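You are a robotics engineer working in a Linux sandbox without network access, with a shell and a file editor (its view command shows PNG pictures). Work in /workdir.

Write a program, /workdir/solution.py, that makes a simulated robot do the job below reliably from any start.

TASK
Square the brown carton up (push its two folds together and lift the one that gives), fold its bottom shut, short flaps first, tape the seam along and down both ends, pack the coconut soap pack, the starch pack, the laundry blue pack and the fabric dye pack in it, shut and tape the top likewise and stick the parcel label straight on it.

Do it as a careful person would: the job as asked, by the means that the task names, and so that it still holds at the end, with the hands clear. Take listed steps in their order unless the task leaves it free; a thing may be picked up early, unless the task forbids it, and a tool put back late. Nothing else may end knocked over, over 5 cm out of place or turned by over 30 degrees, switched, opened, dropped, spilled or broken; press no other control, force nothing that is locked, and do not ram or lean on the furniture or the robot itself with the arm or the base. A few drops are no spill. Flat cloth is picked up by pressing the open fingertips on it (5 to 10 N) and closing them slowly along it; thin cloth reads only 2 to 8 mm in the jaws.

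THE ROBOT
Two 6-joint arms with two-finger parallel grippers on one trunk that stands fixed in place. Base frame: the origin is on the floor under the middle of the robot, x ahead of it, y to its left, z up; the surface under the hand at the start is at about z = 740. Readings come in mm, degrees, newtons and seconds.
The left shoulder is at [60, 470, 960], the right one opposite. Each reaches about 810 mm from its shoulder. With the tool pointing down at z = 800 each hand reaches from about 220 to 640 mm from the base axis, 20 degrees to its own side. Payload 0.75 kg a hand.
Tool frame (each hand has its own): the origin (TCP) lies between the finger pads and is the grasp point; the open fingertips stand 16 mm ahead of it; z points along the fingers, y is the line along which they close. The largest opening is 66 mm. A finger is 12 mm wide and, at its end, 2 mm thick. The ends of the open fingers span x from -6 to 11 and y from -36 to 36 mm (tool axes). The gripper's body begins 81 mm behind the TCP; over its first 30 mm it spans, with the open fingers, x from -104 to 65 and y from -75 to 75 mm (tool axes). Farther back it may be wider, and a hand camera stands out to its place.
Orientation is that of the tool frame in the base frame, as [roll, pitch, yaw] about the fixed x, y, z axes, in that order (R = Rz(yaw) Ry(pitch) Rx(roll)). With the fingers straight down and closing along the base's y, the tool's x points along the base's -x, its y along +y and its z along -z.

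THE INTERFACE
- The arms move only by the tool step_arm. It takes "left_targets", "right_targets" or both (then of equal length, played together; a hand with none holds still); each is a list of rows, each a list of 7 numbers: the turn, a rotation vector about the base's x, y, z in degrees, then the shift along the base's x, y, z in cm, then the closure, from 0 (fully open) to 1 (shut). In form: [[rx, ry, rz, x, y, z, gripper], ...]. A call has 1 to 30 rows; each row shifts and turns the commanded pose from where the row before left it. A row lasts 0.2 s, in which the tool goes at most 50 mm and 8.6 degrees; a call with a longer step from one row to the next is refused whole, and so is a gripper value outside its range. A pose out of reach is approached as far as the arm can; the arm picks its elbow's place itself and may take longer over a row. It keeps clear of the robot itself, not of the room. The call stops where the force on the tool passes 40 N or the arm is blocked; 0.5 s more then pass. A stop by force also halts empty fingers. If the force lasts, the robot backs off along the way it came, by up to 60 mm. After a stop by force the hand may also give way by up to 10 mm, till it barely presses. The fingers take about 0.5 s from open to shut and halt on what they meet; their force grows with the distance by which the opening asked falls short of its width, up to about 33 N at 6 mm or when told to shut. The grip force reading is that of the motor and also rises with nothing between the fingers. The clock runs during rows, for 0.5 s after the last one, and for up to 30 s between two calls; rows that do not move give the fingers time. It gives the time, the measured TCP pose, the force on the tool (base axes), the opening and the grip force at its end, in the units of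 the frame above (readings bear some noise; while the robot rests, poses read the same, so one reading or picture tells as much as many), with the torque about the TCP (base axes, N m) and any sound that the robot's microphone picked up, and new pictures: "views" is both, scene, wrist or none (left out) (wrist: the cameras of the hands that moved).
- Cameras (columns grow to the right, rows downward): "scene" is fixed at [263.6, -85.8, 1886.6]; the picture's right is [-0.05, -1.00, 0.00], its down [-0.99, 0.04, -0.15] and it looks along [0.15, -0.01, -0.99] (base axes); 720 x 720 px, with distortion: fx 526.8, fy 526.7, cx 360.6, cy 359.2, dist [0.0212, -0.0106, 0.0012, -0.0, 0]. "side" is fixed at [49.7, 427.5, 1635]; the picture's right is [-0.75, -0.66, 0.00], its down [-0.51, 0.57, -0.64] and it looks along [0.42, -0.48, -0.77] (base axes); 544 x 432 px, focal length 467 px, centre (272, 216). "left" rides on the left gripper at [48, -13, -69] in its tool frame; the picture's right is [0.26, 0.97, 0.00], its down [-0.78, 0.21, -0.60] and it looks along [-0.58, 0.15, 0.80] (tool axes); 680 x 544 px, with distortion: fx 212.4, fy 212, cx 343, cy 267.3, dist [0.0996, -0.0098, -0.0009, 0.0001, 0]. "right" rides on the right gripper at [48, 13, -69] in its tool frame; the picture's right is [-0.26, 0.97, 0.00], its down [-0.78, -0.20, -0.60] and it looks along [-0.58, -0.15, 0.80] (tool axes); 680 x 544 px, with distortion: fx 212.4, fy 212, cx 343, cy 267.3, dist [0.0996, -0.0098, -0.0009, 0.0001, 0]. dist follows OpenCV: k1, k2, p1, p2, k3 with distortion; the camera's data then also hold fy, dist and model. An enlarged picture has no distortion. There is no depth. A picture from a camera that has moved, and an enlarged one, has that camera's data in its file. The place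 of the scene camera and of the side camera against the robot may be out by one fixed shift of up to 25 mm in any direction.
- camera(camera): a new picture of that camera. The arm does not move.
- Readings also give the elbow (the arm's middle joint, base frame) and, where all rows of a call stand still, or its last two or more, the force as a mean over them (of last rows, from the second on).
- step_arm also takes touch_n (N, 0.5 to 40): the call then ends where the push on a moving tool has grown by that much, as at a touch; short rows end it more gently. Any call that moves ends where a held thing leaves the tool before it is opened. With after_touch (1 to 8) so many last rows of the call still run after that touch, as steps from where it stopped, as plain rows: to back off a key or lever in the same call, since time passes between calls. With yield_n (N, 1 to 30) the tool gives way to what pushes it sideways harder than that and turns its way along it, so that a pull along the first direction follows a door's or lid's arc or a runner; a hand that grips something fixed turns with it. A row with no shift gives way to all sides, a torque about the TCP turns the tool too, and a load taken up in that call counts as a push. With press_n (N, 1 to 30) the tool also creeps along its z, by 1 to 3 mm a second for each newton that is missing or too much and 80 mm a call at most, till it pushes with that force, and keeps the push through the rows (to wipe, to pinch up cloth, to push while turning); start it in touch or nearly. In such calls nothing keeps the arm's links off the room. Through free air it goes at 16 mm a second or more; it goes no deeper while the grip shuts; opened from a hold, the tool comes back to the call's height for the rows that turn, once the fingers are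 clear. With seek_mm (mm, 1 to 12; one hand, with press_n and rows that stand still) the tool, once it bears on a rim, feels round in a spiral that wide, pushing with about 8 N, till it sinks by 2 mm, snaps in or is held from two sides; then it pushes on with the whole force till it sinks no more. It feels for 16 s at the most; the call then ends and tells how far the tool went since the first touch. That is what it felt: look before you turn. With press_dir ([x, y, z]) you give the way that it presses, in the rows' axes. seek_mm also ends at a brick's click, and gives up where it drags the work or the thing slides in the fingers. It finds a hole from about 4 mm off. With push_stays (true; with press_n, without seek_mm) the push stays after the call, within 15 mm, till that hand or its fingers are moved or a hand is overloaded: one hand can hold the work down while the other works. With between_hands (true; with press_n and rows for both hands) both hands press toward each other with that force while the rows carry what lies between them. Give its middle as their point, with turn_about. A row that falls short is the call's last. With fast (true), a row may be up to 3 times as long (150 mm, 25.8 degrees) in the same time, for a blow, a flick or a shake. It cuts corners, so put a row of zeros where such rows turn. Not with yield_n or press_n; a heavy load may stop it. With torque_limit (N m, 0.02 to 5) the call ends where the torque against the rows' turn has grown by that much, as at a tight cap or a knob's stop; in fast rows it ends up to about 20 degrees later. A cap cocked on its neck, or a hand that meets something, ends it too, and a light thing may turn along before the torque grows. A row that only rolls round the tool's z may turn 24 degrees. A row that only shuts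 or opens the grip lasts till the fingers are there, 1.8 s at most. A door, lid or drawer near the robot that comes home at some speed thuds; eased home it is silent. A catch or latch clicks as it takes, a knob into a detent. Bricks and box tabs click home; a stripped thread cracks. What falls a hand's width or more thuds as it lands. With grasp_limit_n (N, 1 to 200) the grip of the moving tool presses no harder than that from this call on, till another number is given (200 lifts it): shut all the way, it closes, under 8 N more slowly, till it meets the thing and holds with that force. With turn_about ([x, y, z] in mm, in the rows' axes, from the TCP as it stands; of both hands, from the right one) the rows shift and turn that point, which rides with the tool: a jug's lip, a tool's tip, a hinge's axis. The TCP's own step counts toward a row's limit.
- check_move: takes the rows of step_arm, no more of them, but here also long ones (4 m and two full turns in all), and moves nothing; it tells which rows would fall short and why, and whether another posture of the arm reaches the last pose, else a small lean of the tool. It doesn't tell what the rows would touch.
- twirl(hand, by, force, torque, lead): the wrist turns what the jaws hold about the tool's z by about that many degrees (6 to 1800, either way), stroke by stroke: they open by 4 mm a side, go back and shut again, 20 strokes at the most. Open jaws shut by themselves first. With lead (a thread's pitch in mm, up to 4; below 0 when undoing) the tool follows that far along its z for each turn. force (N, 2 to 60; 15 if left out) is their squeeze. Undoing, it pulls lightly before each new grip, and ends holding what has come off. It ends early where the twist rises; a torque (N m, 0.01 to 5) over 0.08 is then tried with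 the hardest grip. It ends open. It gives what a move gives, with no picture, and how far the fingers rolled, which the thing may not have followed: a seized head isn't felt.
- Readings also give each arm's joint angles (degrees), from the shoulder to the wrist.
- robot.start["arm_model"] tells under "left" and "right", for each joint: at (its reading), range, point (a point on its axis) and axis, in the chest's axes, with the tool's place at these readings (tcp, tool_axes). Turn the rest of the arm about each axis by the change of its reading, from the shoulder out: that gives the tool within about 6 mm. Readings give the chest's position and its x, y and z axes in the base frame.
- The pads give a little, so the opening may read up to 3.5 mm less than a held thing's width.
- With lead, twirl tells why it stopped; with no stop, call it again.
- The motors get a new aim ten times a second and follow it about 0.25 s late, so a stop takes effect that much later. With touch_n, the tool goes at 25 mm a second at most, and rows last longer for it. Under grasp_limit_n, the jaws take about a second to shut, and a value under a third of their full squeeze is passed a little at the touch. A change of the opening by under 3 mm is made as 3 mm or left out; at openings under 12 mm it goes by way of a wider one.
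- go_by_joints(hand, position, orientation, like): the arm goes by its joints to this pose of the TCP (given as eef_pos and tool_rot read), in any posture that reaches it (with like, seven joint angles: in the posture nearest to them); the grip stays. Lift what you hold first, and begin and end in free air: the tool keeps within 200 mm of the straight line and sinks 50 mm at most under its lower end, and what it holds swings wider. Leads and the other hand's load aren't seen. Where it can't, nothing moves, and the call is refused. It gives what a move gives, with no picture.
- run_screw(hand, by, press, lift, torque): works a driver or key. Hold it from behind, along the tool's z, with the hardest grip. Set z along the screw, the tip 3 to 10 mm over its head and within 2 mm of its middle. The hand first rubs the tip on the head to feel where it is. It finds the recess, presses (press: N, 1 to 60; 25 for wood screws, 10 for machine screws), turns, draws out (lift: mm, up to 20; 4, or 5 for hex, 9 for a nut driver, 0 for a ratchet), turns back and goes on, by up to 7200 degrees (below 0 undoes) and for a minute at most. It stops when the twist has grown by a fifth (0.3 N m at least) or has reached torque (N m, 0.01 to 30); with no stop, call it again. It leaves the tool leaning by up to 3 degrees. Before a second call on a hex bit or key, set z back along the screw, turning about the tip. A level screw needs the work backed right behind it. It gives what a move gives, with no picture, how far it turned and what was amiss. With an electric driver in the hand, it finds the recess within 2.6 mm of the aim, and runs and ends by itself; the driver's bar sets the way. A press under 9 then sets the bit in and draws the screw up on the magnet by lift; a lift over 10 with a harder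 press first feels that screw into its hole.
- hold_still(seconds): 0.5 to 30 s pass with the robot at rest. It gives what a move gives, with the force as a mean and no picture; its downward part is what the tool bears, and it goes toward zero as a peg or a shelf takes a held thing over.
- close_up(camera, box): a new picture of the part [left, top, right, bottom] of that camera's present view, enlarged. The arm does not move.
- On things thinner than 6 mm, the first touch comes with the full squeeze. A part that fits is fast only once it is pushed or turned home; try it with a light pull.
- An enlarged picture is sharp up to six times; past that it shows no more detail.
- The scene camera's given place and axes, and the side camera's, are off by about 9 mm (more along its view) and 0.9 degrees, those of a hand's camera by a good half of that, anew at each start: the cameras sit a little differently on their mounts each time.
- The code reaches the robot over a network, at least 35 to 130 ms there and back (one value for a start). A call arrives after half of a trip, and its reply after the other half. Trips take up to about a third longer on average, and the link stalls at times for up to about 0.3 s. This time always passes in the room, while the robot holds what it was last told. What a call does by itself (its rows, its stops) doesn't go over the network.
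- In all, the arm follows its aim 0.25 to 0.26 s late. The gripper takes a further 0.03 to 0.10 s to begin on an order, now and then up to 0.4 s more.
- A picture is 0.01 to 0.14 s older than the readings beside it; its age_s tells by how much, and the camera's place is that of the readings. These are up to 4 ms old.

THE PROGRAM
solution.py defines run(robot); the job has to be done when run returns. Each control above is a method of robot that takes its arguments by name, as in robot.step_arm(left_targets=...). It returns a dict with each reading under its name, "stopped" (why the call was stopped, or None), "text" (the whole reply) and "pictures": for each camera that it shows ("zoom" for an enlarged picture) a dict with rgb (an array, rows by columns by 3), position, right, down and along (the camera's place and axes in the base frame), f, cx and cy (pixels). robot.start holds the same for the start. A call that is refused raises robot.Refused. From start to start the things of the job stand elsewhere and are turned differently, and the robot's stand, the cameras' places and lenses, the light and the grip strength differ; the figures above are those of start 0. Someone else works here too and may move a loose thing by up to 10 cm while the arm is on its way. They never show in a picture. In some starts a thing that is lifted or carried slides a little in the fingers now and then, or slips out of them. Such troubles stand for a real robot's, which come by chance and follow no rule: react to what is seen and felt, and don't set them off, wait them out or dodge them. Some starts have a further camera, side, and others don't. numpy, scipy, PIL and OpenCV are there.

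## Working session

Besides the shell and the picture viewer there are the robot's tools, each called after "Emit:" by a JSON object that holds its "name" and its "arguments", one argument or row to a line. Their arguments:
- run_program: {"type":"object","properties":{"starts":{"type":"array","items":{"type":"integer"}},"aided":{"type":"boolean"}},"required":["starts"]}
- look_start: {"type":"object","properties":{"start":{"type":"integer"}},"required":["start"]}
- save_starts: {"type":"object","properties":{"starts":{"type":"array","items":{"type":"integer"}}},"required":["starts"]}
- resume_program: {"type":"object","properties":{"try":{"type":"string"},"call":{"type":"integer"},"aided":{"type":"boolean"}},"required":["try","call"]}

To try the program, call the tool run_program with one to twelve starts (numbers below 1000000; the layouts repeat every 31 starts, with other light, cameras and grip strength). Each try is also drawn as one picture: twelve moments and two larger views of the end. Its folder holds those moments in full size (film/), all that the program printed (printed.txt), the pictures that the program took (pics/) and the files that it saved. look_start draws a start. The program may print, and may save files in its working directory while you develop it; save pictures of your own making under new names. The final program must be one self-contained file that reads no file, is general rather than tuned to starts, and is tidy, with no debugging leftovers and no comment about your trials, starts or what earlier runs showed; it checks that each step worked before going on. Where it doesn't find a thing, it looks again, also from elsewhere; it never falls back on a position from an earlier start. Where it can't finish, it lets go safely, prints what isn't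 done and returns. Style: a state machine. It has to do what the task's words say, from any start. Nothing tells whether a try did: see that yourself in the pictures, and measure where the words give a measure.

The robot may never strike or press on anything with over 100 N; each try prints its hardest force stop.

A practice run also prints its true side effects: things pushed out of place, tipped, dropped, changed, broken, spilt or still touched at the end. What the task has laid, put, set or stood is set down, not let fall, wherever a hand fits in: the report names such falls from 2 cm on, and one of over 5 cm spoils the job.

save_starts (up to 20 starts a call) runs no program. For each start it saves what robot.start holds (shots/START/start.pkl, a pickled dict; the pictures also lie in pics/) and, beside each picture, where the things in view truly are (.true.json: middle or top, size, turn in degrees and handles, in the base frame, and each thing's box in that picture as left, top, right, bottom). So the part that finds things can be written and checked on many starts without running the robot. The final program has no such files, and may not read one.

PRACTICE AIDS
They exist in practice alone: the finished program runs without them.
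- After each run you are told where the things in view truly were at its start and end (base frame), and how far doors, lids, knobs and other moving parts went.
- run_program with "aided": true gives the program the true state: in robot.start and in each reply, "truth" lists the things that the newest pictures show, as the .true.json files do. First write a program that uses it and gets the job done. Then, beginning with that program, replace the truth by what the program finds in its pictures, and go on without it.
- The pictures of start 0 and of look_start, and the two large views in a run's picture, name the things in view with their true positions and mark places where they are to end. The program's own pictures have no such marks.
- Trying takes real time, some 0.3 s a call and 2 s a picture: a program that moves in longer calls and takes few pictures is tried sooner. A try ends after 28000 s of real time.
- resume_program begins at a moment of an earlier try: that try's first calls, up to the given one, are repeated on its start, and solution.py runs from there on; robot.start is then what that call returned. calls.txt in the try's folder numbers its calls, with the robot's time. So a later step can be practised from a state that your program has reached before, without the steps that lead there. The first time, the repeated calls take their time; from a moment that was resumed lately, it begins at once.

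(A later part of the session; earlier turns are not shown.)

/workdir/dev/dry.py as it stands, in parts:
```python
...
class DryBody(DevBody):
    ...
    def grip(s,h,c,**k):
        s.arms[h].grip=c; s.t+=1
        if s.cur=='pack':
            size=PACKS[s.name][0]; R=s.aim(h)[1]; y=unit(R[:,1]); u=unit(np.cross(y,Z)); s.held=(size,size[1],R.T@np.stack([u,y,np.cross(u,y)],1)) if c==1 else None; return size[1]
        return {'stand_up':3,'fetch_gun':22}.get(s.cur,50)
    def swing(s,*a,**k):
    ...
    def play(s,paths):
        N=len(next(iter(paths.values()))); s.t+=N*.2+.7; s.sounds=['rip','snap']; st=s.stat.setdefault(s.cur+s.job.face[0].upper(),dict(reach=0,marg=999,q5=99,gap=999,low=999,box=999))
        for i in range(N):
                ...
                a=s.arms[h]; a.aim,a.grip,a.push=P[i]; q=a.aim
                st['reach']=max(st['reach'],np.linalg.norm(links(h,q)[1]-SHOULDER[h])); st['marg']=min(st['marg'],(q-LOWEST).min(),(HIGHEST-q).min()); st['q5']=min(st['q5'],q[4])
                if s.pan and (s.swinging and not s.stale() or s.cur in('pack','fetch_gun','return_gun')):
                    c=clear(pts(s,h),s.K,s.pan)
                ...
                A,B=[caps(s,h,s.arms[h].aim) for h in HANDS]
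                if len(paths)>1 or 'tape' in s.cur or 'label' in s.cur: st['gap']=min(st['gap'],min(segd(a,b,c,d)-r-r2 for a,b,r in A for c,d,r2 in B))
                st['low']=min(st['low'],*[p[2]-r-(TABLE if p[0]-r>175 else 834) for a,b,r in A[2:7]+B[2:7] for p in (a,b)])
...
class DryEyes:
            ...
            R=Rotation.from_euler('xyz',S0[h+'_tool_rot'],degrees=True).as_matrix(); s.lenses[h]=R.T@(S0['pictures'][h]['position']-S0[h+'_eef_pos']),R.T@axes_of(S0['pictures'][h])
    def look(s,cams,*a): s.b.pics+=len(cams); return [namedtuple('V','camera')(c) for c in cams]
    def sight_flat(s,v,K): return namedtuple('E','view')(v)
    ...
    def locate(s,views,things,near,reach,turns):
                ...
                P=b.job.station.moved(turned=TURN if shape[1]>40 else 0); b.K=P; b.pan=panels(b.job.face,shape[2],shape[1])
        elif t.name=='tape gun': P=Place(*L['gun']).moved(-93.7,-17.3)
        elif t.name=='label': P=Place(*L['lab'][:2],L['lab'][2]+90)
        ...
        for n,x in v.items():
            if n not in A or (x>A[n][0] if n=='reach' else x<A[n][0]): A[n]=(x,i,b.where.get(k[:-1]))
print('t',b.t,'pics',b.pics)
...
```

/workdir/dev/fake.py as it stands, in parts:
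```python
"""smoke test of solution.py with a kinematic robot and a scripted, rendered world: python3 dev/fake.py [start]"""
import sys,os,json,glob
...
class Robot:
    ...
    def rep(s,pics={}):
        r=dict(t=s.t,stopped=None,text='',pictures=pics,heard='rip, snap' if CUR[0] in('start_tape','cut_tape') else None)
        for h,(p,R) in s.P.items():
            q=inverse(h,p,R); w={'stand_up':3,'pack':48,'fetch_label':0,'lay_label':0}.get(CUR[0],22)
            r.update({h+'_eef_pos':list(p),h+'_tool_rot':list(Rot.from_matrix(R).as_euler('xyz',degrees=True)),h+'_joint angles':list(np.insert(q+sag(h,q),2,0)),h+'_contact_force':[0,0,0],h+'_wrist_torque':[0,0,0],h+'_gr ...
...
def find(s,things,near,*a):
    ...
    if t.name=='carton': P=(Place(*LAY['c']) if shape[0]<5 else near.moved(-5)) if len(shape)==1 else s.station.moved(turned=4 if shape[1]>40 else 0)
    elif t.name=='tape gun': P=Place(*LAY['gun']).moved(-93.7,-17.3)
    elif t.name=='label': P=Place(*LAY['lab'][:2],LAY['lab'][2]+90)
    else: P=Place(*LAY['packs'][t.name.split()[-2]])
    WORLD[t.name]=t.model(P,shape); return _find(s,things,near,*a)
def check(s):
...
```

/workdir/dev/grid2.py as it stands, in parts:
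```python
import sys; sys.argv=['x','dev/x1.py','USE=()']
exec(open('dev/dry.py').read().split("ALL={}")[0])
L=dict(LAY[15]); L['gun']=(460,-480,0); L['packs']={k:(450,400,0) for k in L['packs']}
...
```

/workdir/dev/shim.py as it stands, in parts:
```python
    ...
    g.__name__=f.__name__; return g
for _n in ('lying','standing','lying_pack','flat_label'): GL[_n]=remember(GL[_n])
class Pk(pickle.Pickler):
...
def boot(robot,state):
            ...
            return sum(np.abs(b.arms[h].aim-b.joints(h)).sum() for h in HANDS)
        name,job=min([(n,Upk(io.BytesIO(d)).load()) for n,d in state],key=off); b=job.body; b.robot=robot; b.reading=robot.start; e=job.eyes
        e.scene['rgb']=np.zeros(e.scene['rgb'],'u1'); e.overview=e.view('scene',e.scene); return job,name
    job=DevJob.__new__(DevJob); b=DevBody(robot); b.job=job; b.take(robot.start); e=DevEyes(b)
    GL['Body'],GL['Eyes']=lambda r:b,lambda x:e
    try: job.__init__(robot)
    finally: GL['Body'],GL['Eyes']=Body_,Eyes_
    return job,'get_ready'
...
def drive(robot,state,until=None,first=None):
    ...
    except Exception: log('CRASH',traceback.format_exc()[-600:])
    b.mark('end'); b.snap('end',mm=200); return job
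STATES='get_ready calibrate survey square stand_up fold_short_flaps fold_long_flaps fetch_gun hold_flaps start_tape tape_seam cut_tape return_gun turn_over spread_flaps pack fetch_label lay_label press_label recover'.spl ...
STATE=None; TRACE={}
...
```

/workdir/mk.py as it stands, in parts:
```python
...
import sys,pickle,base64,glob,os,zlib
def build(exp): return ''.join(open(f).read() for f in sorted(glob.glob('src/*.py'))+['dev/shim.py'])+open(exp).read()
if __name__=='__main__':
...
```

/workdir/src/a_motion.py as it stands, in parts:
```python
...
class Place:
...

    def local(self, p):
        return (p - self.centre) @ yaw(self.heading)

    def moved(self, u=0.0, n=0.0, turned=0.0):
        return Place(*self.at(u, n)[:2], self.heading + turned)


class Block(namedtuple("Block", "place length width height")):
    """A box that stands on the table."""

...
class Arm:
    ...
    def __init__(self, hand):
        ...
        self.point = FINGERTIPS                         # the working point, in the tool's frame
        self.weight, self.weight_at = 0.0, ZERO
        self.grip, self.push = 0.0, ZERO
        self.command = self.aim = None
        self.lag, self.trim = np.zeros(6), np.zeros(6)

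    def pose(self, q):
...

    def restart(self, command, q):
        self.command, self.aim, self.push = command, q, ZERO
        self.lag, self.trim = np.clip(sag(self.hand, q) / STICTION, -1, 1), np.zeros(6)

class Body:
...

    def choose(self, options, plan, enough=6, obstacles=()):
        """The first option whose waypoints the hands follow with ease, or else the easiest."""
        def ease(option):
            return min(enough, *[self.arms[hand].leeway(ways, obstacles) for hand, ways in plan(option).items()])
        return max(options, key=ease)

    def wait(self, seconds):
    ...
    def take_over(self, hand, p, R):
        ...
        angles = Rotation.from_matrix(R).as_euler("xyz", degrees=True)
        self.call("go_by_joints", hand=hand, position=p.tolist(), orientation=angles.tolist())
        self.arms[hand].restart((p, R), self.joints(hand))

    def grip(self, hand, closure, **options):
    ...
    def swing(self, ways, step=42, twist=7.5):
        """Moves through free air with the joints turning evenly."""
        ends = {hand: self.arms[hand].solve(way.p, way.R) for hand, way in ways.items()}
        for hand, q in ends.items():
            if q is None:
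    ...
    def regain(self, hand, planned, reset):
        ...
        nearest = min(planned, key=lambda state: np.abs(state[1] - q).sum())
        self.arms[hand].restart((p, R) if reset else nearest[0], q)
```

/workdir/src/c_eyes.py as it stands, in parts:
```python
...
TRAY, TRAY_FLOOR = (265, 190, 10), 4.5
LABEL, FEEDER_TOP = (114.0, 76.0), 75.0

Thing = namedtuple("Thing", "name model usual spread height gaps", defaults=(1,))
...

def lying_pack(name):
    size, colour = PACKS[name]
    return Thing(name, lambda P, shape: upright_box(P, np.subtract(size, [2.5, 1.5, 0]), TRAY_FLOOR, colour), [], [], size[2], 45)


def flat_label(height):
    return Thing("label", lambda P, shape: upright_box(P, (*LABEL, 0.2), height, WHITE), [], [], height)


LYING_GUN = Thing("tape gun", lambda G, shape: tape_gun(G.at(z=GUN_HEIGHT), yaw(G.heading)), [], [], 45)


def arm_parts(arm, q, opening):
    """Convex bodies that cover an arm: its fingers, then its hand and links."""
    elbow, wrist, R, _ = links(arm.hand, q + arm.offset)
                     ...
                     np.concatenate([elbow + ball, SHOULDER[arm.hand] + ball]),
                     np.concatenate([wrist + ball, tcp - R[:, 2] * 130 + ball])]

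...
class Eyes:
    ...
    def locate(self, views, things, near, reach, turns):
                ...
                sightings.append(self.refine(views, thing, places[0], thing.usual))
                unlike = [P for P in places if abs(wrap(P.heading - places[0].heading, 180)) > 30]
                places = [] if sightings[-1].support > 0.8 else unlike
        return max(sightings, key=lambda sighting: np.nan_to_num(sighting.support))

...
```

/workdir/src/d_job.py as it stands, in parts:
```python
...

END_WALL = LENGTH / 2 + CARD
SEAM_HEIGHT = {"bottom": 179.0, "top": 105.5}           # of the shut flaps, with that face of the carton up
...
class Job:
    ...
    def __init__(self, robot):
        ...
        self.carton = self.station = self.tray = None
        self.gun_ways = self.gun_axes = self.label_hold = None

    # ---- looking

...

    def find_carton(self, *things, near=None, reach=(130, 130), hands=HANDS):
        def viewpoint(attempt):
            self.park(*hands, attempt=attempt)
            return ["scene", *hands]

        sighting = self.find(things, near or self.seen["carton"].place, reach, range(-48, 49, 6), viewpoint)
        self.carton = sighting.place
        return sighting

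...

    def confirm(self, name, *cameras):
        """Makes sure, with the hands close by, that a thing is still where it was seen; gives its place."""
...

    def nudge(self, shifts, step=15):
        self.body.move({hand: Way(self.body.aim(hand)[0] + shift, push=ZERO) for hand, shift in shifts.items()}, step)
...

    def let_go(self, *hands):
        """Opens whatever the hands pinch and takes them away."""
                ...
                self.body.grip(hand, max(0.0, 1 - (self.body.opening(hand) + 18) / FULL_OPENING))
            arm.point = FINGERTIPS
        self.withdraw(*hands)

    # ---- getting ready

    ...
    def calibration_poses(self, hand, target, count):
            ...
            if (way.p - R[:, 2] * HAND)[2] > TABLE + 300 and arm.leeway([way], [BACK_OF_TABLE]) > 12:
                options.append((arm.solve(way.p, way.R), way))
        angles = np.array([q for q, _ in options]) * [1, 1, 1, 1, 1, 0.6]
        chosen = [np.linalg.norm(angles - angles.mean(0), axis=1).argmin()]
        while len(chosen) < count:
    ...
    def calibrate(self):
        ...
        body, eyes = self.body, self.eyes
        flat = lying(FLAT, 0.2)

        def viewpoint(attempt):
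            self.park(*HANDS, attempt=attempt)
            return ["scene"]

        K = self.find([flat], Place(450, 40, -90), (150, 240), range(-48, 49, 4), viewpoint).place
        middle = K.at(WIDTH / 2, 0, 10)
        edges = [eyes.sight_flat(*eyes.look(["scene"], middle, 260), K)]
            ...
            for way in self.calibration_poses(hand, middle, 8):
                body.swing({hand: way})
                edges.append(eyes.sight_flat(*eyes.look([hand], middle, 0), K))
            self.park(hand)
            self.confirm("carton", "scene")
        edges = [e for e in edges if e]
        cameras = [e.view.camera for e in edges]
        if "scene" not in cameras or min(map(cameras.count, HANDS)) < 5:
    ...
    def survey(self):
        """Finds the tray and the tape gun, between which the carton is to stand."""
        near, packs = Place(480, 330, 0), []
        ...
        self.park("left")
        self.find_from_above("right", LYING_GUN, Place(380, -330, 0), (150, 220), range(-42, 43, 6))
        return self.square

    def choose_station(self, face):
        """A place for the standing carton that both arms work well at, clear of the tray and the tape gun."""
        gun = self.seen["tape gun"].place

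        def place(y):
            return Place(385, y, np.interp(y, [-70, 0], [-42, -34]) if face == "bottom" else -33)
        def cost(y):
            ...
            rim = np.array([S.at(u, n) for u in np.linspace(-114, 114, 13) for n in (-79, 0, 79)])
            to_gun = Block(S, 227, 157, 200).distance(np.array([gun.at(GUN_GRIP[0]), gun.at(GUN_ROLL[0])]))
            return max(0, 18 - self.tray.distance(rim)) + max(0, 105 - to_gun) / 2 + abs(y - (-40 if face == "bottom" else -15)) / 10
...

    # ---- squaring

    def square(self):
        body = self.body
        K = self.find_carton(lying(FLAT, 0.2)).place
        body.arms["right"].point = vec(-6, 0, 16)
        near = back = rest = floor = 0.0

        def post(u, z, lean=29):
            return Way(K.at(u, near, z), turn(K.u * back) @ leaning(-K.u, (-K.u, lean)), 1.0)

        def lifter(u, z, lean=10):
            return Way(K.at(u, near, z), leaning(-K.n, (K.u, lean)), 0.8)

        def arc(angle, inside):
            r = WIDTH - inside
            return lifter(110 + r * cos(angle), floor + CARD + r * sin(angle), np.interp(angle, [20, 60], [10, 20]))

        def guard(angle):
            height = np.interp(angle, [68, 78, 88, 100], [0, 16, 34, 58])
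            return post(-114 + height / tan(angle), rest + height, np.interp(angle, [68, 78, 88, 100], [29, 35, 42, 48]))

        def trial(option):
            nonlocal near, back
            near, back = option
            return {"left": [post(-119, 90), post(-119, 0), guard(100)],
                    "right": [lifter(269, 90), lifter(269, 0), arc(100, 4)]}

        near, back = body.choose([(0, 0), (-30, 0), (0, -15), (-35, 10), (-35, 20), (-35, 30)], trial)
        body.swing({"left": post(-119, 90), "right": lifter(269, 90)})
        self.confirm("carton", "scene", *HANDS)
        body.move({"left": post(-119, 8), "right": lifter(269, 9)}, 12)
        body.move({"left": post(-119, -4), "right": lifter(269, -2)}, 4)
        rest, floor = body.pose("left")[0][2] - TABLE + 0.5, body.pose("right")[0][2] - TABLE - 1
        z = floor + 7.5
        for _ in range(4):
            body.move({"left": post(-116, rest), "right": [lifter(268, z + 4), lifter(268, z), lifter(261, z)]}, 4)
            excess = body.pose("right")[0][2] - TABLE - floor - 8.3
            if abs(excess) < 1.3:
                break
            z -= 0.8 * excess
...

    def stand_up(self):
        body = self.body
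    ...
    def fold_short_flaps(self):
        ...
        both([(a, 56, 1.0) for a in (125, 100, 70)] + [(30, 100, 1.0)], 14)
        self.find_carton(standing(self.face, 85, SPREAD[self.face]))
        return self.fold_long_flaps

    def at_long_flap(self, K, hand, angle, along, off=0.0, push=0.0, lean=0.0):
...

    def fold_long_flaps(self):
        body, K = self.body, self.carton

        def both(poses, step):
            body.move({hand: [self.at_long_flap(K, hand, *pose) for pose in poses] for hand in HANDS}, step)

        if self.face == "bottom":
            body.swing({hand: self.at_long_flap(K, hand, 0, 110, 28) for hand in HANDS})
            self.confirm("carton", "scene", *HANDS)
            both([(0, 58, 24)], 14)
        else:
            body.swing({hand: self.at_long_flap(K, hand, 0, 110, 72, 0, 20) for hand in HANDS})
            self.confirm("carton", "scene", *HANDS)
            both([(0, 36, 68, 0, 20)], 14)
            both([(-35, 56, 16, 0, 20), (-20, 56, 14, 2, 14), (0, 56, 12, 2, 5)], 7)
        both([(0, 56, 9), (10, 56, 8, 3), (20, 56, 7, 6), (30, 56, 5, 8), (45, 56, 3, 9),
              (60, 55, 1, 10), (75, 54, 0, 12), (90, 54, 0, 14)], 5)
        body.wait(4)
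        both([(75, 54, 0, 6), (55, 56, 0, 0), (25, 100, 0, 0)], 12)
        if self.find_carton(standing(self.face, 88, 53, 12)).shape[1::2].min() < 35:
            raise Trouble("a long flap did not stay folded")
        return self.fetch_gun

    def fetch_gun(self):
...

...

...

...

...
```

View /workdir/v/a.png

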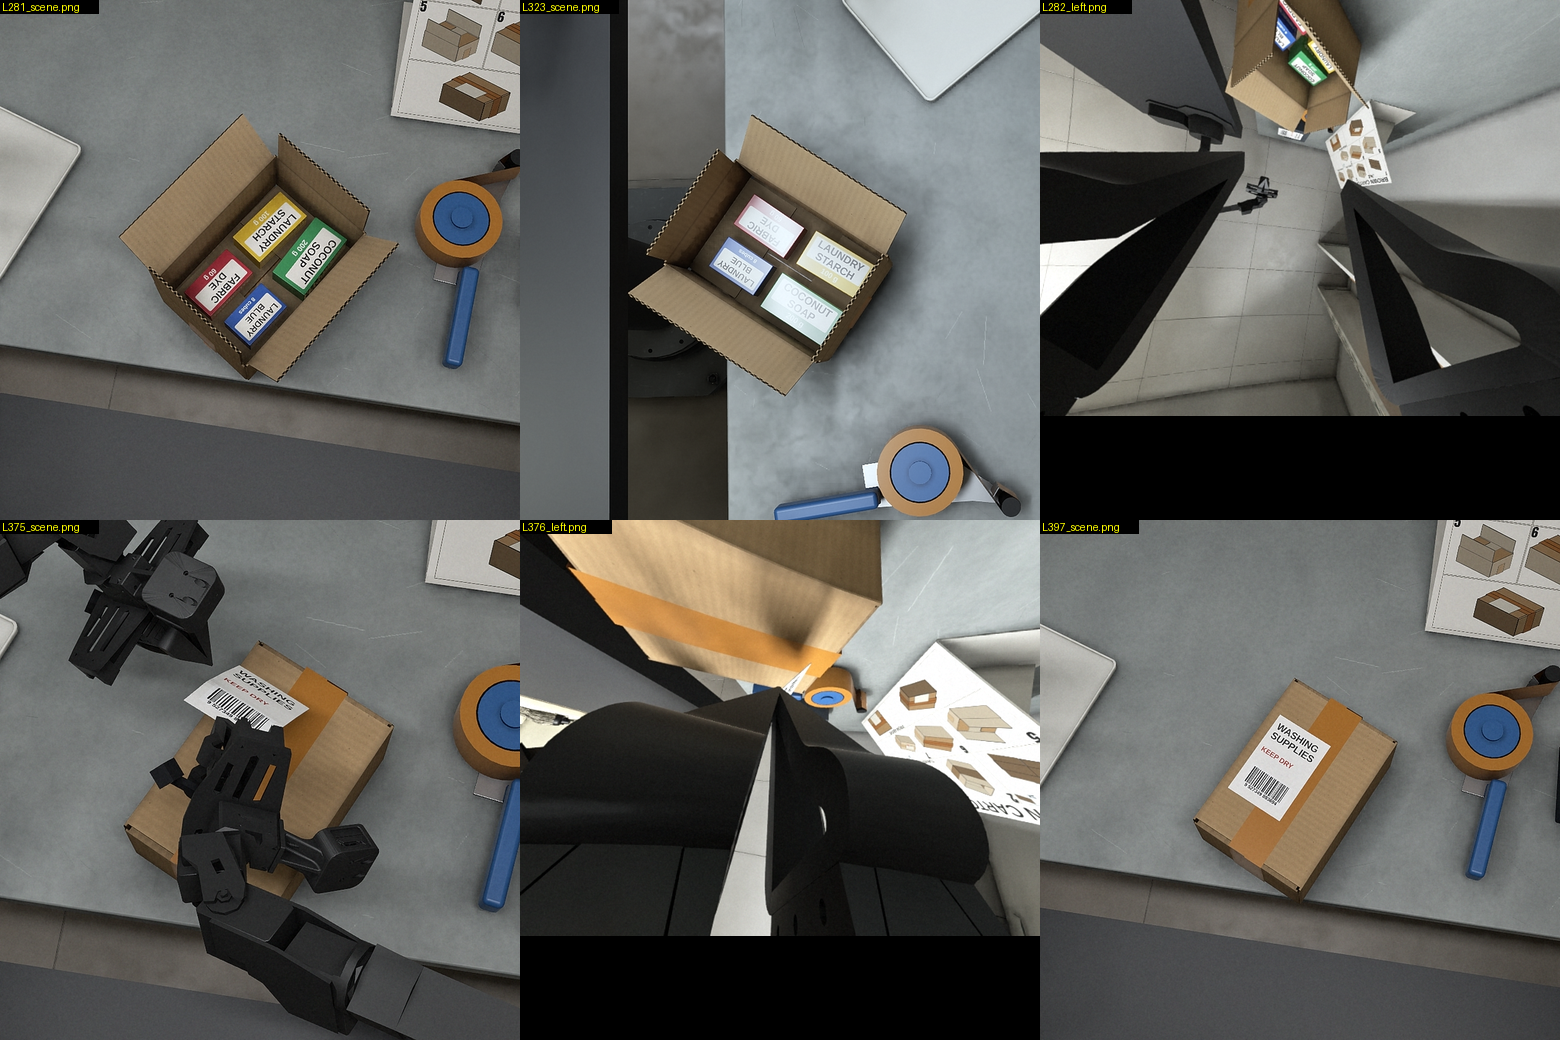

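```bash
cd /workdir && cp -r src src_056 && python3 - <<'E'
def sub(f,*pairs):
    s=open(f).read()
    for a,b in pairs:
        assert s.count(a)==1,(f,a,s.count(a)); s=s.replace(a,b)
    open(f,'w').write(s)
sub('src/a_motion.py',
("""    def local(self, p):
        return (p - self.centre) @ yaw(self.heading)
""","""    def local(self, p):
        return (p - self.centre) @ yaw(self.heading)

    def placed(self, points):
        return self.centre + points @ yaw(self.heading).T
"""),
("""        return Place(*self.at(u, n)[:2], self.heading + turned)
""","""        return Place(*self.at(u, n)[:2], self.heading + turned)

    def near(self, other, distance, angle):
        return np.linalg.norm(self.centre - other.centre) < distance and abs(wrap(self.heading - other.heading)) < angle
"""),
("""        self.weight, self.weight_at = 0.0, ZERO
""","""        self.weight, self.weight_at, self.load = 0.0, ZERO, []  # the load's parts are convex, in the tool's frame
"""),
("""        self.command = self.aim = None
""","""        self.command = self.aim = None
        self.adrift = False                             # whether the commanded pose is only roughly known
"""),
("""    def restart(self, command, q):
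        self.command, self.aim, self.push = command, q, ZERO
""","""    def unload(self):
        self.point, self.weight, self.load = FINGERTIPS, 0.0, []

    def restart(self, command, q, adrift):
        self.command, self.aim, self.push, self.adrift = command, q, ZERO, adrift
"""),
("""    def choose(self, options, plan, enough=6, obstacles=()):
        \"\"\"The first option whose waypoints the hands follow with ease, or else the easiest.\"\"\"
        def ease(option):
            return min(enough, *[self.arms[hand].leeway(ways, obstacles) for hand, ways in plan(option).items()])
        return max(options, key=ease)
""","""    def holds(self, hand):
        \"\"\"Whether a hand is shut on something as thick as a pack or a handle.\"\"\"
        return self.arms[hand].grip == 1 and self.opening(hand) > 15

    def ease(self, ways, obstacles=()):
        return min(self.arms[hand].leeway(ways[hand], obstacles) for hand in ways)

    def choose(self, options, plan, enough=6, obstacles=()):
        \"\"\"The first option whose waypoints the hands follow with ease, or else the easiest.\"\"\"
        return max(options, key=lambda option: min(enough, self.ease(plan(option), obstacles)))
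"""),
("""        self.call("go_by_joints", hand=hand, position=p.tolist(), orientation=angles.tolist())
        self.arms[hand].restart((p, R), self.joints(hand))
""","""        self.call("go_by_joints", hand=hand, position=p.tolist(), orientation=angles.tolist(),
                  like=[float(a) for a in self.reading[hand + "_joint angles"]])
        self.arms[hand].restart((p, R), self.joints(hand), False)

    def steady(self, *hands):
        \"\"\"Fixes the commanded poses again that a stop has left uncertain.\"\"\"
        for hand in hands:
            arm = self.arms[hand]
            if arm.adrift:
                self.take_over(hand, *forward(hand, arm.aim - sag(hand, arm.aim)))
"""),
("""        \"\"\"Moves through free air with the joints turning evenly.\"\"\"
""","""        \"\"\"Moves through free air with the joints turning evenly.\"\"\"
        self.steady(*ways)
"""),
("""nearest[0], q)""","""nearest[0], q, True)"""),
)
sub('src/c_eyes.py',
("""def lying_pack(name):
    size, colour = PACKS[name]
    return Thing(name, lambda P, shape: upright_box(P, np.subtract(size, [2.5, 1.5, 0]), TRAY_FLOOR, colour), [], [], size[2], 45)
""","""def lying_pack(name):
    size, colour = PACKS[name]
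    return Thing(name, lambda P, shape: upright_box(P, np.subtract(size, [2.5, 1.5, 0]), TRAY_FLOOR, colour), [], [], size[2], 45)


def held_label(height, slope):
    \"\"\"The label hanging from fingertips at that height; its shape is its slope and its bank.\"\"\"
    def model(P, shape):
        along, across, normal = (yaw(P.heading) @ pitch(shape[0]) @ turn(X * shape[1])).T
        corner = P.at(z=height) - along * LABEL_BITE - across * LABEL[1] / 2
        return [(WHITE, cuboid(corner, along * LABEL[0], across * LABEL[1], normal * 0.2))]

    return Thing("label", model, [slope, 0], [6, 2], height - 40)
"""),
("""LABEL, FEEDER_TOP = (114.0, 76.0), 75.0
""","""LABEL, LABEL_BITE = (114.0, 76.0), 12.0                 # and how far in from its end it is pinched
FEEDER, FEEDER_AHEAD = (120, 118, 75), 27.0             # and how far its middle is beyond the label's
"""),
("""    \"\"\"Convex bodies that cover an arm: its fingers, then its hand and links.\"\"\"""","""    \"\"\"Convex bodies that cover an arm: its fingers, then its hand, links and load.\"\"\""""),
("""                     np.concatenate([wrist + ball, tcp - R[:, 2] * 130 + ball])]""","""                     np.concatenate([wrist + ball, tcp - R[:, 2] * 130 + ball]), *[tcp + part @ R.T for part in arm.load]]"""),
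("""                unlike = [P for P in places if abs(wrap(P.heading - places[0].heading, 180)) > 30]
                places = [] if sightings[-1].support > 0.8 else unlike
""","""                if sightings[-1].support > 0.85 and sightings[-1].sure():
                    return sightings[-1]
                places = [P for P in places if abs(wrap(P.heading - places[0].heading, 180)) > 30]
"""),
)
E
grep -n "FEEDER_TOP\|LABEL_BITE" src/*.py | cut -c1-60 | head -20; python3 - <<'E'
import pickle
L=pickle.load(open('/workdir/dev/layouts.pkl','rb')); print(L[3])
E
```

```text
src/c_eyes.py:13:LABEL, LABEL_BITE = (114.0, 76.0), 12.0    
src/c_eyes.py:86:        corner = P.at(z=height) - along * L
src/d_job.py:13:LABEL_BITE, LABEL_ASIDE = 12.0, 27.0
src/d_job.py:600:        top, free = SEAM_HEIGHT["top"], LAB
src/d_job.py:607:        L = self.find_from_above("right", f
src/d_job.py:609:        bite = LABEL_BITE - LABEL[0] / 2
src/d_job.py:614:            poses = ((bite - 45, FEEDER_TOP
src/d_job.py:615:                     (bite - 12, FEEDER_TOP
{'c': (416.0, -8.0, -86.0), 'gun': (np.float64(426.9897089395668), np.float64(-337.78153320673795), np.float64(-6.91961405300705)), 'lab': (451.0, -530.0, -75.0), 'packs': {'soap': (645.0, 218.0, -168.0), 'starch': (626.0, 304.0, -168.0), 'blue': (520.0, 191.0, -168.0), 'dye': (501.0, 277.0, -168.0)}, 'tray': None}
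```

```bash
cd /workdir && python3 - <<'E'
s=open('src/d_job.py').read()
def sub(a,b):
    global s
    assert s.count(a)==1,(a,s.count(a)); s=s.replace(a,b)
def span(a,b,new):
    global s
    i=s.index(a); j=s.index(b,i) if b else len(s); s=s[:i]+new+s[j:]

span('END_WALL =','    # ---- looking','''STEPS = ("square the carton up", "fold the bottom shut", "tape the bottom", *[f"pack the {name}" for name in PACKS],
         "fold the top shut", "tape the top", "put the tape gun back", "stick the label on")
END_WALL = LENGTH / 2 + CARD
SEAM_HEIGHT = {"bottom": 179.0, "top": 105.5}           # of the shut flaps, with that face of the carton up
SPREAD = {"bottom": 0, "top": -38}                      # how far in the long flaps stand before they are folded
TAPE_DOWN = {"bottom": (52, 46), "top": (41, 39)}       # how far down the near and the far end the roller goes
GUN_LEAN, GUN_ANGLE = 15.0, 35.0                        # of the fingers toward the nose: picking up, and in use
GUN_WEIGHT, GUN_NOSE, ROLLER_RADIUS = 4.5, 191.0, 12.0
GUN_GRIP, GUN_BALANCE = vec(55.5, 0, -7), vec(110, 10, 0)
GUN_DISCS = ((-50, 0, 12), (-10, 0, 12), (30, 0, 12), (70, 0, 14), (*GUN_ROLL[:2], 54), (190, -15, 25), (*GUN_ROLLER[:2], 14))
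GUN_OUTLINE = np.concatenate([cylinder(vec(x, y, 5), np.eye(3), radius, 0) for x, y, radius in GUN_DISCS])
GUN_HAND = cylinder(vec(GUN_GRIP[0] - 10, 0, 5), np.eye(3), 38, 0)     # the room that the fingers take at the handle
ROLLING = END_WALL + ROLLER_RADIUS                      # where the roller's middle is on an end wall
FLOOR, PACK_BITE = 7.5, 16.0
PACKING = {                                             # place in the carton, lean of the hand that puts it there
    "coconut soap pack": (52, -35, 25), "starch pack": (52, 35, 25),
    "laundry blue pack": (-48, -35, -6), "fabric dye pack": (-48, 35, -6),
}
LABEL_ASIDE = 29.0
BACK_OF_TABLE = Block(Place(900, 0, 0), 500, 2000, 450)
BEYOND_CARTON = (vec(-40, 400, 390), vec(-150, 300, 450), vec(60, 330, 440))    # a hand camera's places, from the left
OVERHEAD = ((-50, 400, Y), (-90, 420, X), (40, 330, Y))                         # its places ahead and up, and its wide way


class Folds(namedtuple("Folds", "K near back rest floor", defaults=(0.0, 0.0))):
    """The poses that square up the carton lying at K.

    The hands work at near along the folds, the left one leant across by back;
    rest and floor are the heights at which the left and the right one feel the table.
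    """

    def post(self, u, z=0, lean=29):
        """The shut left hand, as a stop for the left fold."""
        K = self.K
        return Way(K.at(u, self.near, self.rest + z), turn(K.u * self.back) @ leaning(-K.u, (-K.u, lean)), 1.0)

    def guard(self, angle):
        """The left hand, climbing the wall that rises over it."""
        height = np.interp(angle, [68, 78, 88, 100], [0, 16, 34, 58])
        return self.post(-114 + height / tan(angle), height, np.interp(angle, [68, 78, 88, 100], [29, 35, 42, 48]))

    def lifter(self, u, z, lean=10, push=0):
        """The corner of the right fingers, against the right fold."""
        K = self.K
        return Way(K.at(u, self.near, self.floor + z), leaning(-K.n, (K.u, lean)), 0.8, -K.u * push)

    def arc(self, angle, inside):
        """The right hand with the wall raised by angle, that far inside the fold's circle."""
        r = WIDTH - inside
        return self.lifter(LENGTH / 2 + r * cos(angle), CARD + r * sin(angle), np.interp(angle, [20, 60], [10, 20]))

    def ways(self):
        return {"left": [self.post(-119, 90), self.post(-119), self.guard(100)],
                "right": [self.lifter(269, 90), self.lifter(269, 0), self.arc(100, 4)]}


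class Job:
    """The steps of the job; each is a state of the machine and gives the next one."""

    def __init__(self, robot):
        self.body = Body(robot)
        self.eyes = Eyes(self.body)
        self.face, self.done = "bottom", set()
        self.seen = {}                                  # the last sighting of each thing
        self.carton = self.station = self.tray = self.feeder = self.folds = None
        self.gun_home = self.gun_aside = self.gun_axes = self.label_hold = None
        self.gun_handled = False                        # since it was last seen
        self.taping = False                             # whether tape joins the gun to the carton

''')

sub('''    def confirm(self, name, *cameras):''','''    def find_gun(self):
        """Looks for the lying tape gun; where someone else has moved it, that is where it belongs from now on."""
        before = self.seen["tape gun"].place if self.gun_home else Place(380, -330, 0)
        G = self.find_from_above("right", LYING_GUN, before, (230, 230), range(-180, 180, 6))
        if not self.gun_home or not (self.gun_handled or G.near(before, 20, 10)):
            self.gun_home = G
        self.gun_handled = False
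        return G

    def find_label(self):
        L = self.find_from_above("right", flat_label(FEEDER[2]), Place(440, -490, 0), (200, 220), range(-48, 49, 6))
        self.feeder = Block(L.moved(FEEDER_AHEAD), *FEEDER)
        return L

    def track_carton(self):
        """Follows the shut carton, which the hands at work on it may have shifted."""
        thing = standing(self.face, 90, 90, 1)
        views = self.eyes.look(["scene"], self.carton.at(z=thing.height), 250)
        now = self.eyes.refine(views, thing, self.carton, thing.usual, (36, 24, 14, 8, 5, 4))
        if now.sure() and not now.place.near(self.carton, 5, 2):
            self.carton = now.place

    def confirm(self, name, *cameras):''')
sub('''    def nudge(self, shifts, step=15):''','''    # ---- small moves

    def nudge(self, shifts, step=15):''')
span('    def let_go(self','    # ---- getting ready','''    def set_down(self, *hands):
        """Lowers hands until something bears what they carry."""
        body = self.body
        while all(body.miss(hand)[2] < 8 and body.aim(hand)[0][2] > TABLE + 40 for hand in hands):
            body.move({hand: Way(body.aim(hand)[0] - Z * 12) for hand in hands}, 12)

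    def let_go(self, *hands):
        """Opens whatever the hands pinch and takes them away."""
        body = self.body
        for hand in hands:
            body.arms[hand].unload()
            if body.arms[hand].grip == 1 and body.opening(hand) > 2:
                body.grip(hand, max(0.0, 1 - (body.opening(hand) + 18) / FULL_OPENING), grasp_limit_n=200)
        self.withdraw(*hands)

''')
sub('''                options.append((arm.solve(way.p, way.R), way))
''','''                options.append((arm.solve(way.p, way.R), way))
        options = [(q, way) for q, way in options if q[2] < 140]
''')
sub('''                body.swing({hand: way})
                edges.append(eyes.sight_flat(*eyes.look([hand], middle, 0), K))
''','''                try:
                    body.swing({hand: way})
                except Blocked:
                    self.park(hand)
                edges.append(eyes.sight_flat(*eyes.look([hand], middle, 0), K))
''')
sub('''        """Finds the tray and the tape gun, between which the carton is to stand."""''','''        """Finds the tray, the tape gun and the label feeder, among which the carton is to be worked on."""''')
sub('''        self.find_from_above("right", LYING_GUN, Place(380, -330, 0), (150, 220), range(-42, 43, 6))
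        return self.square
''','''        self.find_label()
        return self.size_up
''')
sub('''        gun = self.seen["tape gun"].place

        def place(y):''','''        gun = np.array([G.at(*p) for G in (self.seen["tape gun"].place, self.gun_home) for p in (GUN_GRIP, GUN_ROLL)])

        def place(y):''')
sub('''Block(S, 227, 157, 200).distance(np.array([gun.at(GUN_GRIP[0]), gun.at(GUN_ROLL[0])]))''','''Block(S, 227, 157, 200).distance(gun)''')

span('    # ---- squaring','    def stand_up','''    # ---- squaring

    def size_up(self):
        """Picks the way of squaring the carton that the arms reach and that has the most room."""
        body = self.body
        G = self.find_gun()
        K = self.find_carton(lying(FLAT, 0.2), lying(20), lying(50)).place
        body.arms["right"].point = FINGER_CORNER
        options = [Folds(K, *option) for option in ((0, 0), (-30, 0), (30, 0), (0, -15), (-35, 10), (-35, 20), (-35, 30))]
        ease = [min(6, body.ease(folds.ways())) for folds in options]
        body.arms["right"].unload()
        shifts = sorted((vec(x, y, 0) for x in range(0, -91, -5) for y in range(0, -71, -5)), key=np.linalg.norm)
        outline, hand = G.placed(GUN_OUTLINE), G.placed(np.concatenate([GUN_OUTLINE, GUN_HAND]))
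        carton = Block(K.moved(WIDTH / 2), 374, 255, 12)

        def shortfall(block, points, shift, room):
            return max(0, min(room, block.distance(points)) - min(block.distance(points + shift * k) for k in (0.5, 1)))

        costs = [np.linalg.norm(shift) + 10 * (shortfall(self.feeder, hand, shift, 8) + shortfall(carton, outline, shift, 5)
                                               + max(0, 350 - (G.at(*GUN_BALANCE) + shift)[0]) * shift.any()) for shift in shifts]

        def cost(pair):
            i, j = pair
            folds = options[i]
            crowding = max(0, 4 + 4 * (j > 0) - Block(K.moved(290, folds.near), 42, 58, 60).distance(outline + shifts[j]))
            crowding += max(0, 8 - self.tray.distance(K.placed(vec((-128, folds.near, 0)))))
            return costs[j] + 30 * (j > 0) + 10 * crowding + 40 * (6 - ease[i]) + i

        i, j = min(product(range(len(options)), range(len(shifts))), key=cost)
        self.folds, self.gun_aside = options[i], Place(*(G.centre + shifts[j])[:2], G.heading)
        return self.make_room if j else self.square

    def make_room(self):
        self.slide_gun(self.gun_aside)
        return self.square

    def pinch_folds(self):
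        """Feels for the table, pushes the two folds together at the right height and lifts the one that gives."""
        body, F = self.body, self.folds
        body.move({"left": F.post(-119, -4), "right": F.lifter(269, -2)}, 4)
        F = self.folds = F._replace(rest=body.pose("left")[0][2] - TABLE + 0.5, floor=body.pose("right")[0][2] - TABLE - 1)

        def above(height):
            return body.pose("right")[0][2] - TABLE - F.floor - height

        z, rise = 7.5, 0.0
        for _ in range(3):
            for _ in range(4):
                body.move({"left": F.post(-116), "right": [F.lifter(268, z + 4), F.lifter(268, z), F.lifter(261, z)]}, 4)
                if abs(above(8.3)) < 1.3:
                    break
                z -= 0.8 * above(8.3)
            body.move({"left": [F.post(-113), F.post(-103)], "right": [F.lifter(259, z), F.lifter(245, z + rise, push=10)]}, 4)
            if above(4.5) > 0:
                break
            rise -= above(7)
        body.move({"right": F.lifter(240, z + rise + 22, push=10)}, 4)
        body.move({"left": [F.post(u) for u in (-104, -106, -108)], "right": [F.arc(18, 24), F.arc(28, 15), F.arc(38, 9)]}, 6)

    def square(self):
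        """Opens the carton into a tube and folds it past square, so that it springs back to square."""
        body, F, K, skew = self.body, self.folds, self.folds.K, self.seen["carton"].shape[0]
        body.arms["right"].point = FINGER_CORNER
        entry = F.lifter(269, 9) if skew < 10 else F.arc(skew, -18)
        body.swing({"left": F.post(-119, 90), "right": Way(entry.p + Z * 81, entry.R, entry.grip)})
        self.confirm("carton", "scene", *HANDS)
        self.confirm("tape gun", "scene")
        body.move({"left": F.post(-119, 8), "right": entry}, 12)
        if skew < 10:
            self.pinch_folds()
            F, skew = self.folds, 48
        body.move({"left": F.post(-110, 0 if F.rest else 2), "right": [F.arc(a, 5) for a in np.linspace(skew, 68, 4)]}, 8)
        angles = (73, 78, 83, 88, 94, 100)
        body.move({"left": [F.guard(a) for a in angles], "right": [F.arc(a, 4) for a in angles]}, 6)
        slide = np.interp(K.centre[1], [-70, 130], [55, 130])
        self.nudge({hand: K.u * slide for hand in HANDS}, 10)
        held, start = body.aim("right")[0], body.aim("left")[0]

        def over(angle, up=0):
            return Way(held + K.u * 148 * (cos(angle) - cos(97)) + Z * (148 * (sin(angle) - sin(97)) + up))

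        body.move({"left": [Way(start - K.u * 30 + Z * 10), Way(start - K.u * 140 + Z * 160)],
                   "right": [over(103), over(109)]}, 14)
        body.move({"right": [over(a) for a in np.linspace(109, 139, 5)]}, 8)
        body.wait(3)
        body.move({"right": [over(a) for a in np.linspace(139, 85, 8)]}, 8)
        body.move({"right": [over(60, 15), over(40, 120)]}, 14)
        body.arms["right"].unload()
        if self.find_carton(lying(83), lying(50), lying(20), lying(FLAT, 0.2), near=K.moved(slide)).shape[0] < 70:
            raise Trouble("the carton did not stay square")
        self.done.add("square the carton up")
        return self.stand_up

''')
sub('F.post(-110, 0 if F.rest else 2)','F.post(-110)')
sub('defaults=(0.0, 0.0))','defaults=(2.0, 0.0))')
sub('''        body.move({"left": F.post(-119, -4), "right": F.lifter(269, -2)}, 4)''','''        body.move({"left": F.post(-119, -6), "right": F.lifter(269, -2)}, 4)''')
sub('''        body.move({"left": F.post(-119, 8), "right": entry}, 12)''','''        body.move({"left": F.post(-119, 6), "right": entry}, 12)''')
sub('''LABEL_ASIDE = 29.0
''','''LABEL_ASIDE = 29.0
FINGER_CORNER = vec(-6, 0, 16)
''')

sub('''        self.find_carton(standing(self.face, 85, SPREAD[self.face]))
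        return self.fold_long_flaps
''','''        if self.find_carton(*[standing(self.face, 85, long) for long in (SPREAD[self.face], -5)]).shape[2::2].min() < 70:
            raise Trouble("a short flap did not stay folded")
        return self.fold_long_flaps
''')
span('    def fold_long_flaps','    def check_gun','''    def fold_long_flaps(self):
        body, K = self.body, self.carton

        def ways(poses, more):
            return {hand: [self.at_long_flap(K, hand, *pose, lean + more) for *pose, lean in poses] for hand in HANDS}

        folding = [(0, 56, 9, 0, 0), (10, 56, 8, 3, 0), (20, 56, 7, 6, 0), (30, 56, 5, 8, 0), (45, 56, 3, 9, 0),
                   (60, 55, 1, 10, 0), (75, 54, 0, 12, 0), (90, 54, 0, 14, 0)]
        leaving = [(75, 54, 0, 6, 0), (55, 56, 0, 0, 0), (25, 100, 0, 0, 0)]
        if self.face == "bottom":
            above, beside = (0, 110, 28, 0, 0), (0, 58, 24, 0, 0)
        else:
            above, beside = (0, 110, 72, 0, 20), (0, 36, 68, 0, 20)
            folding = [(-35, 56, 16, 0, 20), (-20, 56, 14, 2, 14), (0, 56, 12, 2, 5), *folding]
        more = body.choose((0, 4, 8, 12, 16), lambda more: ways([above, beside, *folding, *leaving], more), 2)
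        body.swing({hand: way for hand, (way,) in ways([above], more).items()})
        self.confirm("carton", "scene", *HANDS)
        body.move(ways([beside], more), 14)
        body.move(ways(folding, more), 5)
        body.wait(4)
        body.move(ways(leaving, more), 12)
        if self.find_carton(standing(self.face, 88, 53, 12), standing(self.face, 85, 0, 12)).shape[1::2].min() < 35:
            raise Trouble("a long flap did not stay folded")
        self.done.add(f"fold the {self.face} shut")
        return self.fetch_gun

    # ---- the tape gun

    def take_handle(self, at, force):
        body = self.body
        self.gun_handled = True
        self.done.discard("put the tape gun back")
        body.move({"right": at}, 15)
        body.settle("right")
        body.grip("right", 0.52, grasp_limit_n=200)
        if not 17 < body.grip("right", 1.0, grasp_limit_n=force) < 27:
            raise Trouble("the tape gun's handle is not in the fingers")

    def slide_gun(self, goal):
        """Takes the lying tape gun by its handle and slides it to the goal."""
        body, G = self.body, self.seen["tape gun"].place

        def plan(option):
            side, lean = option
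            start, end, ways = G.at(GUN_BALANCE[0]), goal.at(GUN_BALANCE[0]), []
            for k in np.linspace(0, 1, 7):
                P = Place(*(start + (end - start) * k)[:2], G.heading + wrap(goal.heading - G.heading) * k).moved(-GUN_BALANCE[0])
                R = leaning(P.n * side, (-P.u, lean))
                ways.append(Way(P.at(*GUN_GRIP) + Z * GUN_HEIGHT + R @ FINGERTIPS, R))
            return {"right": [Way(ways[0].p + Z * 120, ways[0].R, 0.25), *ways, Way(ways[-1].p + Z * 120, R)]}

        option = body.choose([(side, lean) for lean in (GUN_LEAN, 8, 25) for side in (1, -1)], plan)
        body.swing({"right": plan(option)["right"][0]})
        G = self.confirm("tape gun", "right")
        _, at, *sliding, above = plan(option)["right"]
        self.take_handle(at, 200)
        body.move({"right": sliding}, 10, 5)
        body.grip("right", 0.4)
        body.move({"right": above}, 15)
        if not self.find_gun().near(goal, 15, 12):
            raise Trouble("the tape gun did not slide to its place")

    def lifting(self, G):
        """The waypoints that raise the handle of the gun lying at G, with its nose on the table, and then lift it."""
        def plan(twist):
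            H = Place(*G.at(*GUN_GRIP)[:2], G.heading + twist)
            ways = []
            for droop, lean in zip(np.linspace(0, GUN_ANGLE, 5), np.linspace(GUN_LEAN, 0, 5)):
                R = leaning(-H.n, (-H.u, lean))
                handle = Z * (GUN_HEIGHT + GUN_GRIP[2]) - H.u * GUN_NOSE
                ways.append(Way(H.at(GUN_NOSE) + turn(H.n * droop) @ handle + R @ FINGERTIPS, R))
            return {"right": [Way(ways[0].p + Z * 120, ways[0].R), *ways, Way(ways[-1].p + Z * 110, R)]}

        return plan(self.body.choose(sorted(range(-16, 17), key=abs), plan, 1.5))["right"]

    def fetch_gun(self):
        """Grips the handle lightly and raises it, so that the gun swings in the jaws with its nose on the table."""
        body, arm, home = self.body, self.body.arms["right"], self.gun_home
        G = self.find_gun()
        if arm.leeway(self.lifting(G)) < 0:
            self.gun_home = home
            self.slide_gun(home)
        body.swing({"right": self.lifting(self.seen["tape gun"].place)[0]._replace(grip=0.25)})
        _, flat, *raised, lifted = self.lifting(self.confirm("tape gun", "right"))
        self.take_handle(flat, 12)
        self.gun_axes = np.stack([vec(cos(GUN_ANGLE), 0, sin(GUN_ANGLE)), -Y, vec(sin(GUN_ANGLE), 0, -cos(GUN_ANGLE))], 1)
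        arm.weight, arm.weight_at = GUN_WEIGHT * 0.75, ZERO
        body.move({"right": raised}, 10)
        body.grip("right", 1.0, grasp_limit_n=200)
        arm.weight, arm.weight_at = GUN_WEIGHT, self.gun_axes @ (GUN_BALANCE - GUN_GRIP)
        body.move({"right": lifted}, 14)
        self.check_gun()
        return self.hold_flaps

''')
span('    def check_gun','    def roller','''    def check_gun(self):
        """Measures how the gun sits in the fingers and makes its roller the working point."""
        arm = self.body.arms["right"]
        hold = self.body.holds("right") and self.eyes.gun_in_hand((self.gun_axes @ -GUN_GRIP, self.gun_axes))
        if not hold:
            raise Trouble("the tape gun does not sit in the fingers")
        handle, self.gun_axes = hold
        arm.point = handle + self.gun_axes @ GUN_ROLLER
        arm.load = [cylinder(handle + self.gun_axes @ vec(x, y, 0), self.gun_axes, radius + 14, 34) for x, y, radius in GUN_DISCS]

''')
sub('R, 0.5, -Z * 24)]}, 5)','R, 0.5, -Z * 22)]}, 5)')
sub('''    def hold_flaps(self):
''','''    def hold_flaps(self):
        """Presses both long flaps down with the open left hand."""
''')
span('    def start_tape','    # ---- turning it over','''    def start_tape(self):
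        """Rolls the tape up the near end."""
        body, K, roller, depth = self.body, self.carton, self.roller, TAPE_DOWN[self.face][0]
        body.swing({"right": roller(ROLLING + 45, 25, 0)})
        self.check_gun()
        body.move({"right": [roller(ROLLING + 25, -15, -8), roller(ROLLING + 18, -depth, -8)]}, 15)
        body.settle("right", within=2)
        body.sounds, self.taping = [], True
        body.move({"right": roller(ROLLING, -depth, -8, -K.u * 8)}, 4)
        body.move({"right": roller(ROLLING, -10, -8, -K.u * 8)}, 4)
        if "rip" not in body.sounds:
            self.taping = False
            self.nudge({"right": K.u * 25})
            raise Trouble("the tape did not take hold")
        return self.round_edge

    def round_edge(self):
        """Lifts the roller clear of the near edge and rolls the first part of the seam."""
        body, roller = self.body, self.roller
        body.move({"right": [roller(ROLLING + 4, 10, -4), roller(ROLLING + 4, 27, 0)]}, 8)
        body.move({"right": [roller(104, 25, 8), roller(104, 12, 10, -Z * 14), roller(62, 12, 10, -Z * 14)]}, 8)
        return self.shift_hold

    def shift_hold(self):
        """Moves the left hand off the seam, while the roller keeps the flaps down."""
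        body, K, top = self.body, self.carton, SEAM_HEIGHT[self.face]
        self.nudge({"left": Z * 18}, 6)
        body.move({"left": [Way(K.at(-20, 10, top + 35), grip=1.0),
                            Way(K.at(-50, 58, top + 25), leaning(K.n, (K.n, 42), (-K.u, 20)))]}, 12)
        self.track_carton()
        body.move({"left": [Way(self.carton.at(-50, 58, top + 3)), Way(push=-Z * 22)]}, 6)
        return self.tape_seam

    def tape_seam(self):
        """Rolls the rest of the seam, up to the far edge."""
        body = self.body
        body.move({"right": self.roller(-96, 12, 10, -Z * 14)}, 8)
        behind = np.clip(body.miss("right") @ self.carton.u, 0, 10)
        self.track_carton()
        body.move({"right": self.roller(-102 - behind, 12, 10, -Z * 14)}, 4)
        return self.tape_far_end

    def tape_far_end(self):
        """Carries the tape over the far edge and rolls it down the wall."""
        body, K, roller = self.body, self.carton, self.roller
        over = [roller(-ROLLING - 10, 17, 20), roller(-ROLLING - 20, 0, 45), roller(-ROLLING - 18, -20, 55)]
        body.move({"right": over}, 6, 5)
        body.sounds = []
        body.move({"right": roller(-ROLLING, -21, 55, K.u * 8)}, 4)
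        body.move({"right": roller(-ROLLING, -TAPE_DOWN[self.face][1], 55, K.u * 8)}, 4)
        if "rip" not in body.sounds:
            body.move({"right": [*over[:0:-1], roller(-ROLLING - 10, 27, 20), roller(-96, 25, 10)]}, 8, 5)
            raise Trouble("the tape did not stick to the far end")
        return self.cut_tape

    def cut_tape(self):
        """Tips the blade into the tape."""
        body, depth = self.body, TAPE_DOWN[self.face][1]
        for rise, tilt in ((0, 47), (0, 41), (0, 36), (1, 31), (6, 26), (12, 20)):
            if "snap" not in body.sounds:
                blade = max(0, 25 * cos(tilt) - 10 * sin(tilt) - ROLLER_RADIUS)
                body.move({"right": self.roller(-ROLLING - blade, rise - depth, tilt, self.carton.u * 7)}, 3, 3)
        if "snap" not in body.sounds:
            raise Trouble("the tape was not cut")
        self.taping = False
        self.done.add(f"tape the {self.face}")
        return self.clear_seam

    def clear_seam(self):
        body, K, roller = self.body, self.carton, self.roller
        body.move({"right": [Way(body.aim("right")[0] - K.u * 33 + Z * 5, push=ZERO), roller(-ROLLING - 45, 0, 25),
                             roller(-ROLLING - 20, 50, 5)]}, 14)
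        self.nudge({"left": Z * 30})
        self.nudge({"left": Z * 60 + K.n * 30 - K.u * 40}, 25)
        self.park("left")
        body.move({"right": roller(ROLLING + 45, 40, 5)})
        return self.lay_gun_down

    def lay_gun_down(self):
        body, arm = self.body, self.body.arms["right"]
        arm.point = FINGERTIPS
        above, flat, *raised, lifted = self.lifting(self.gun_home)
        body.swing({"right": lifted})
        body.move({"right": raised[-1]}, 10)
        arm.unload()
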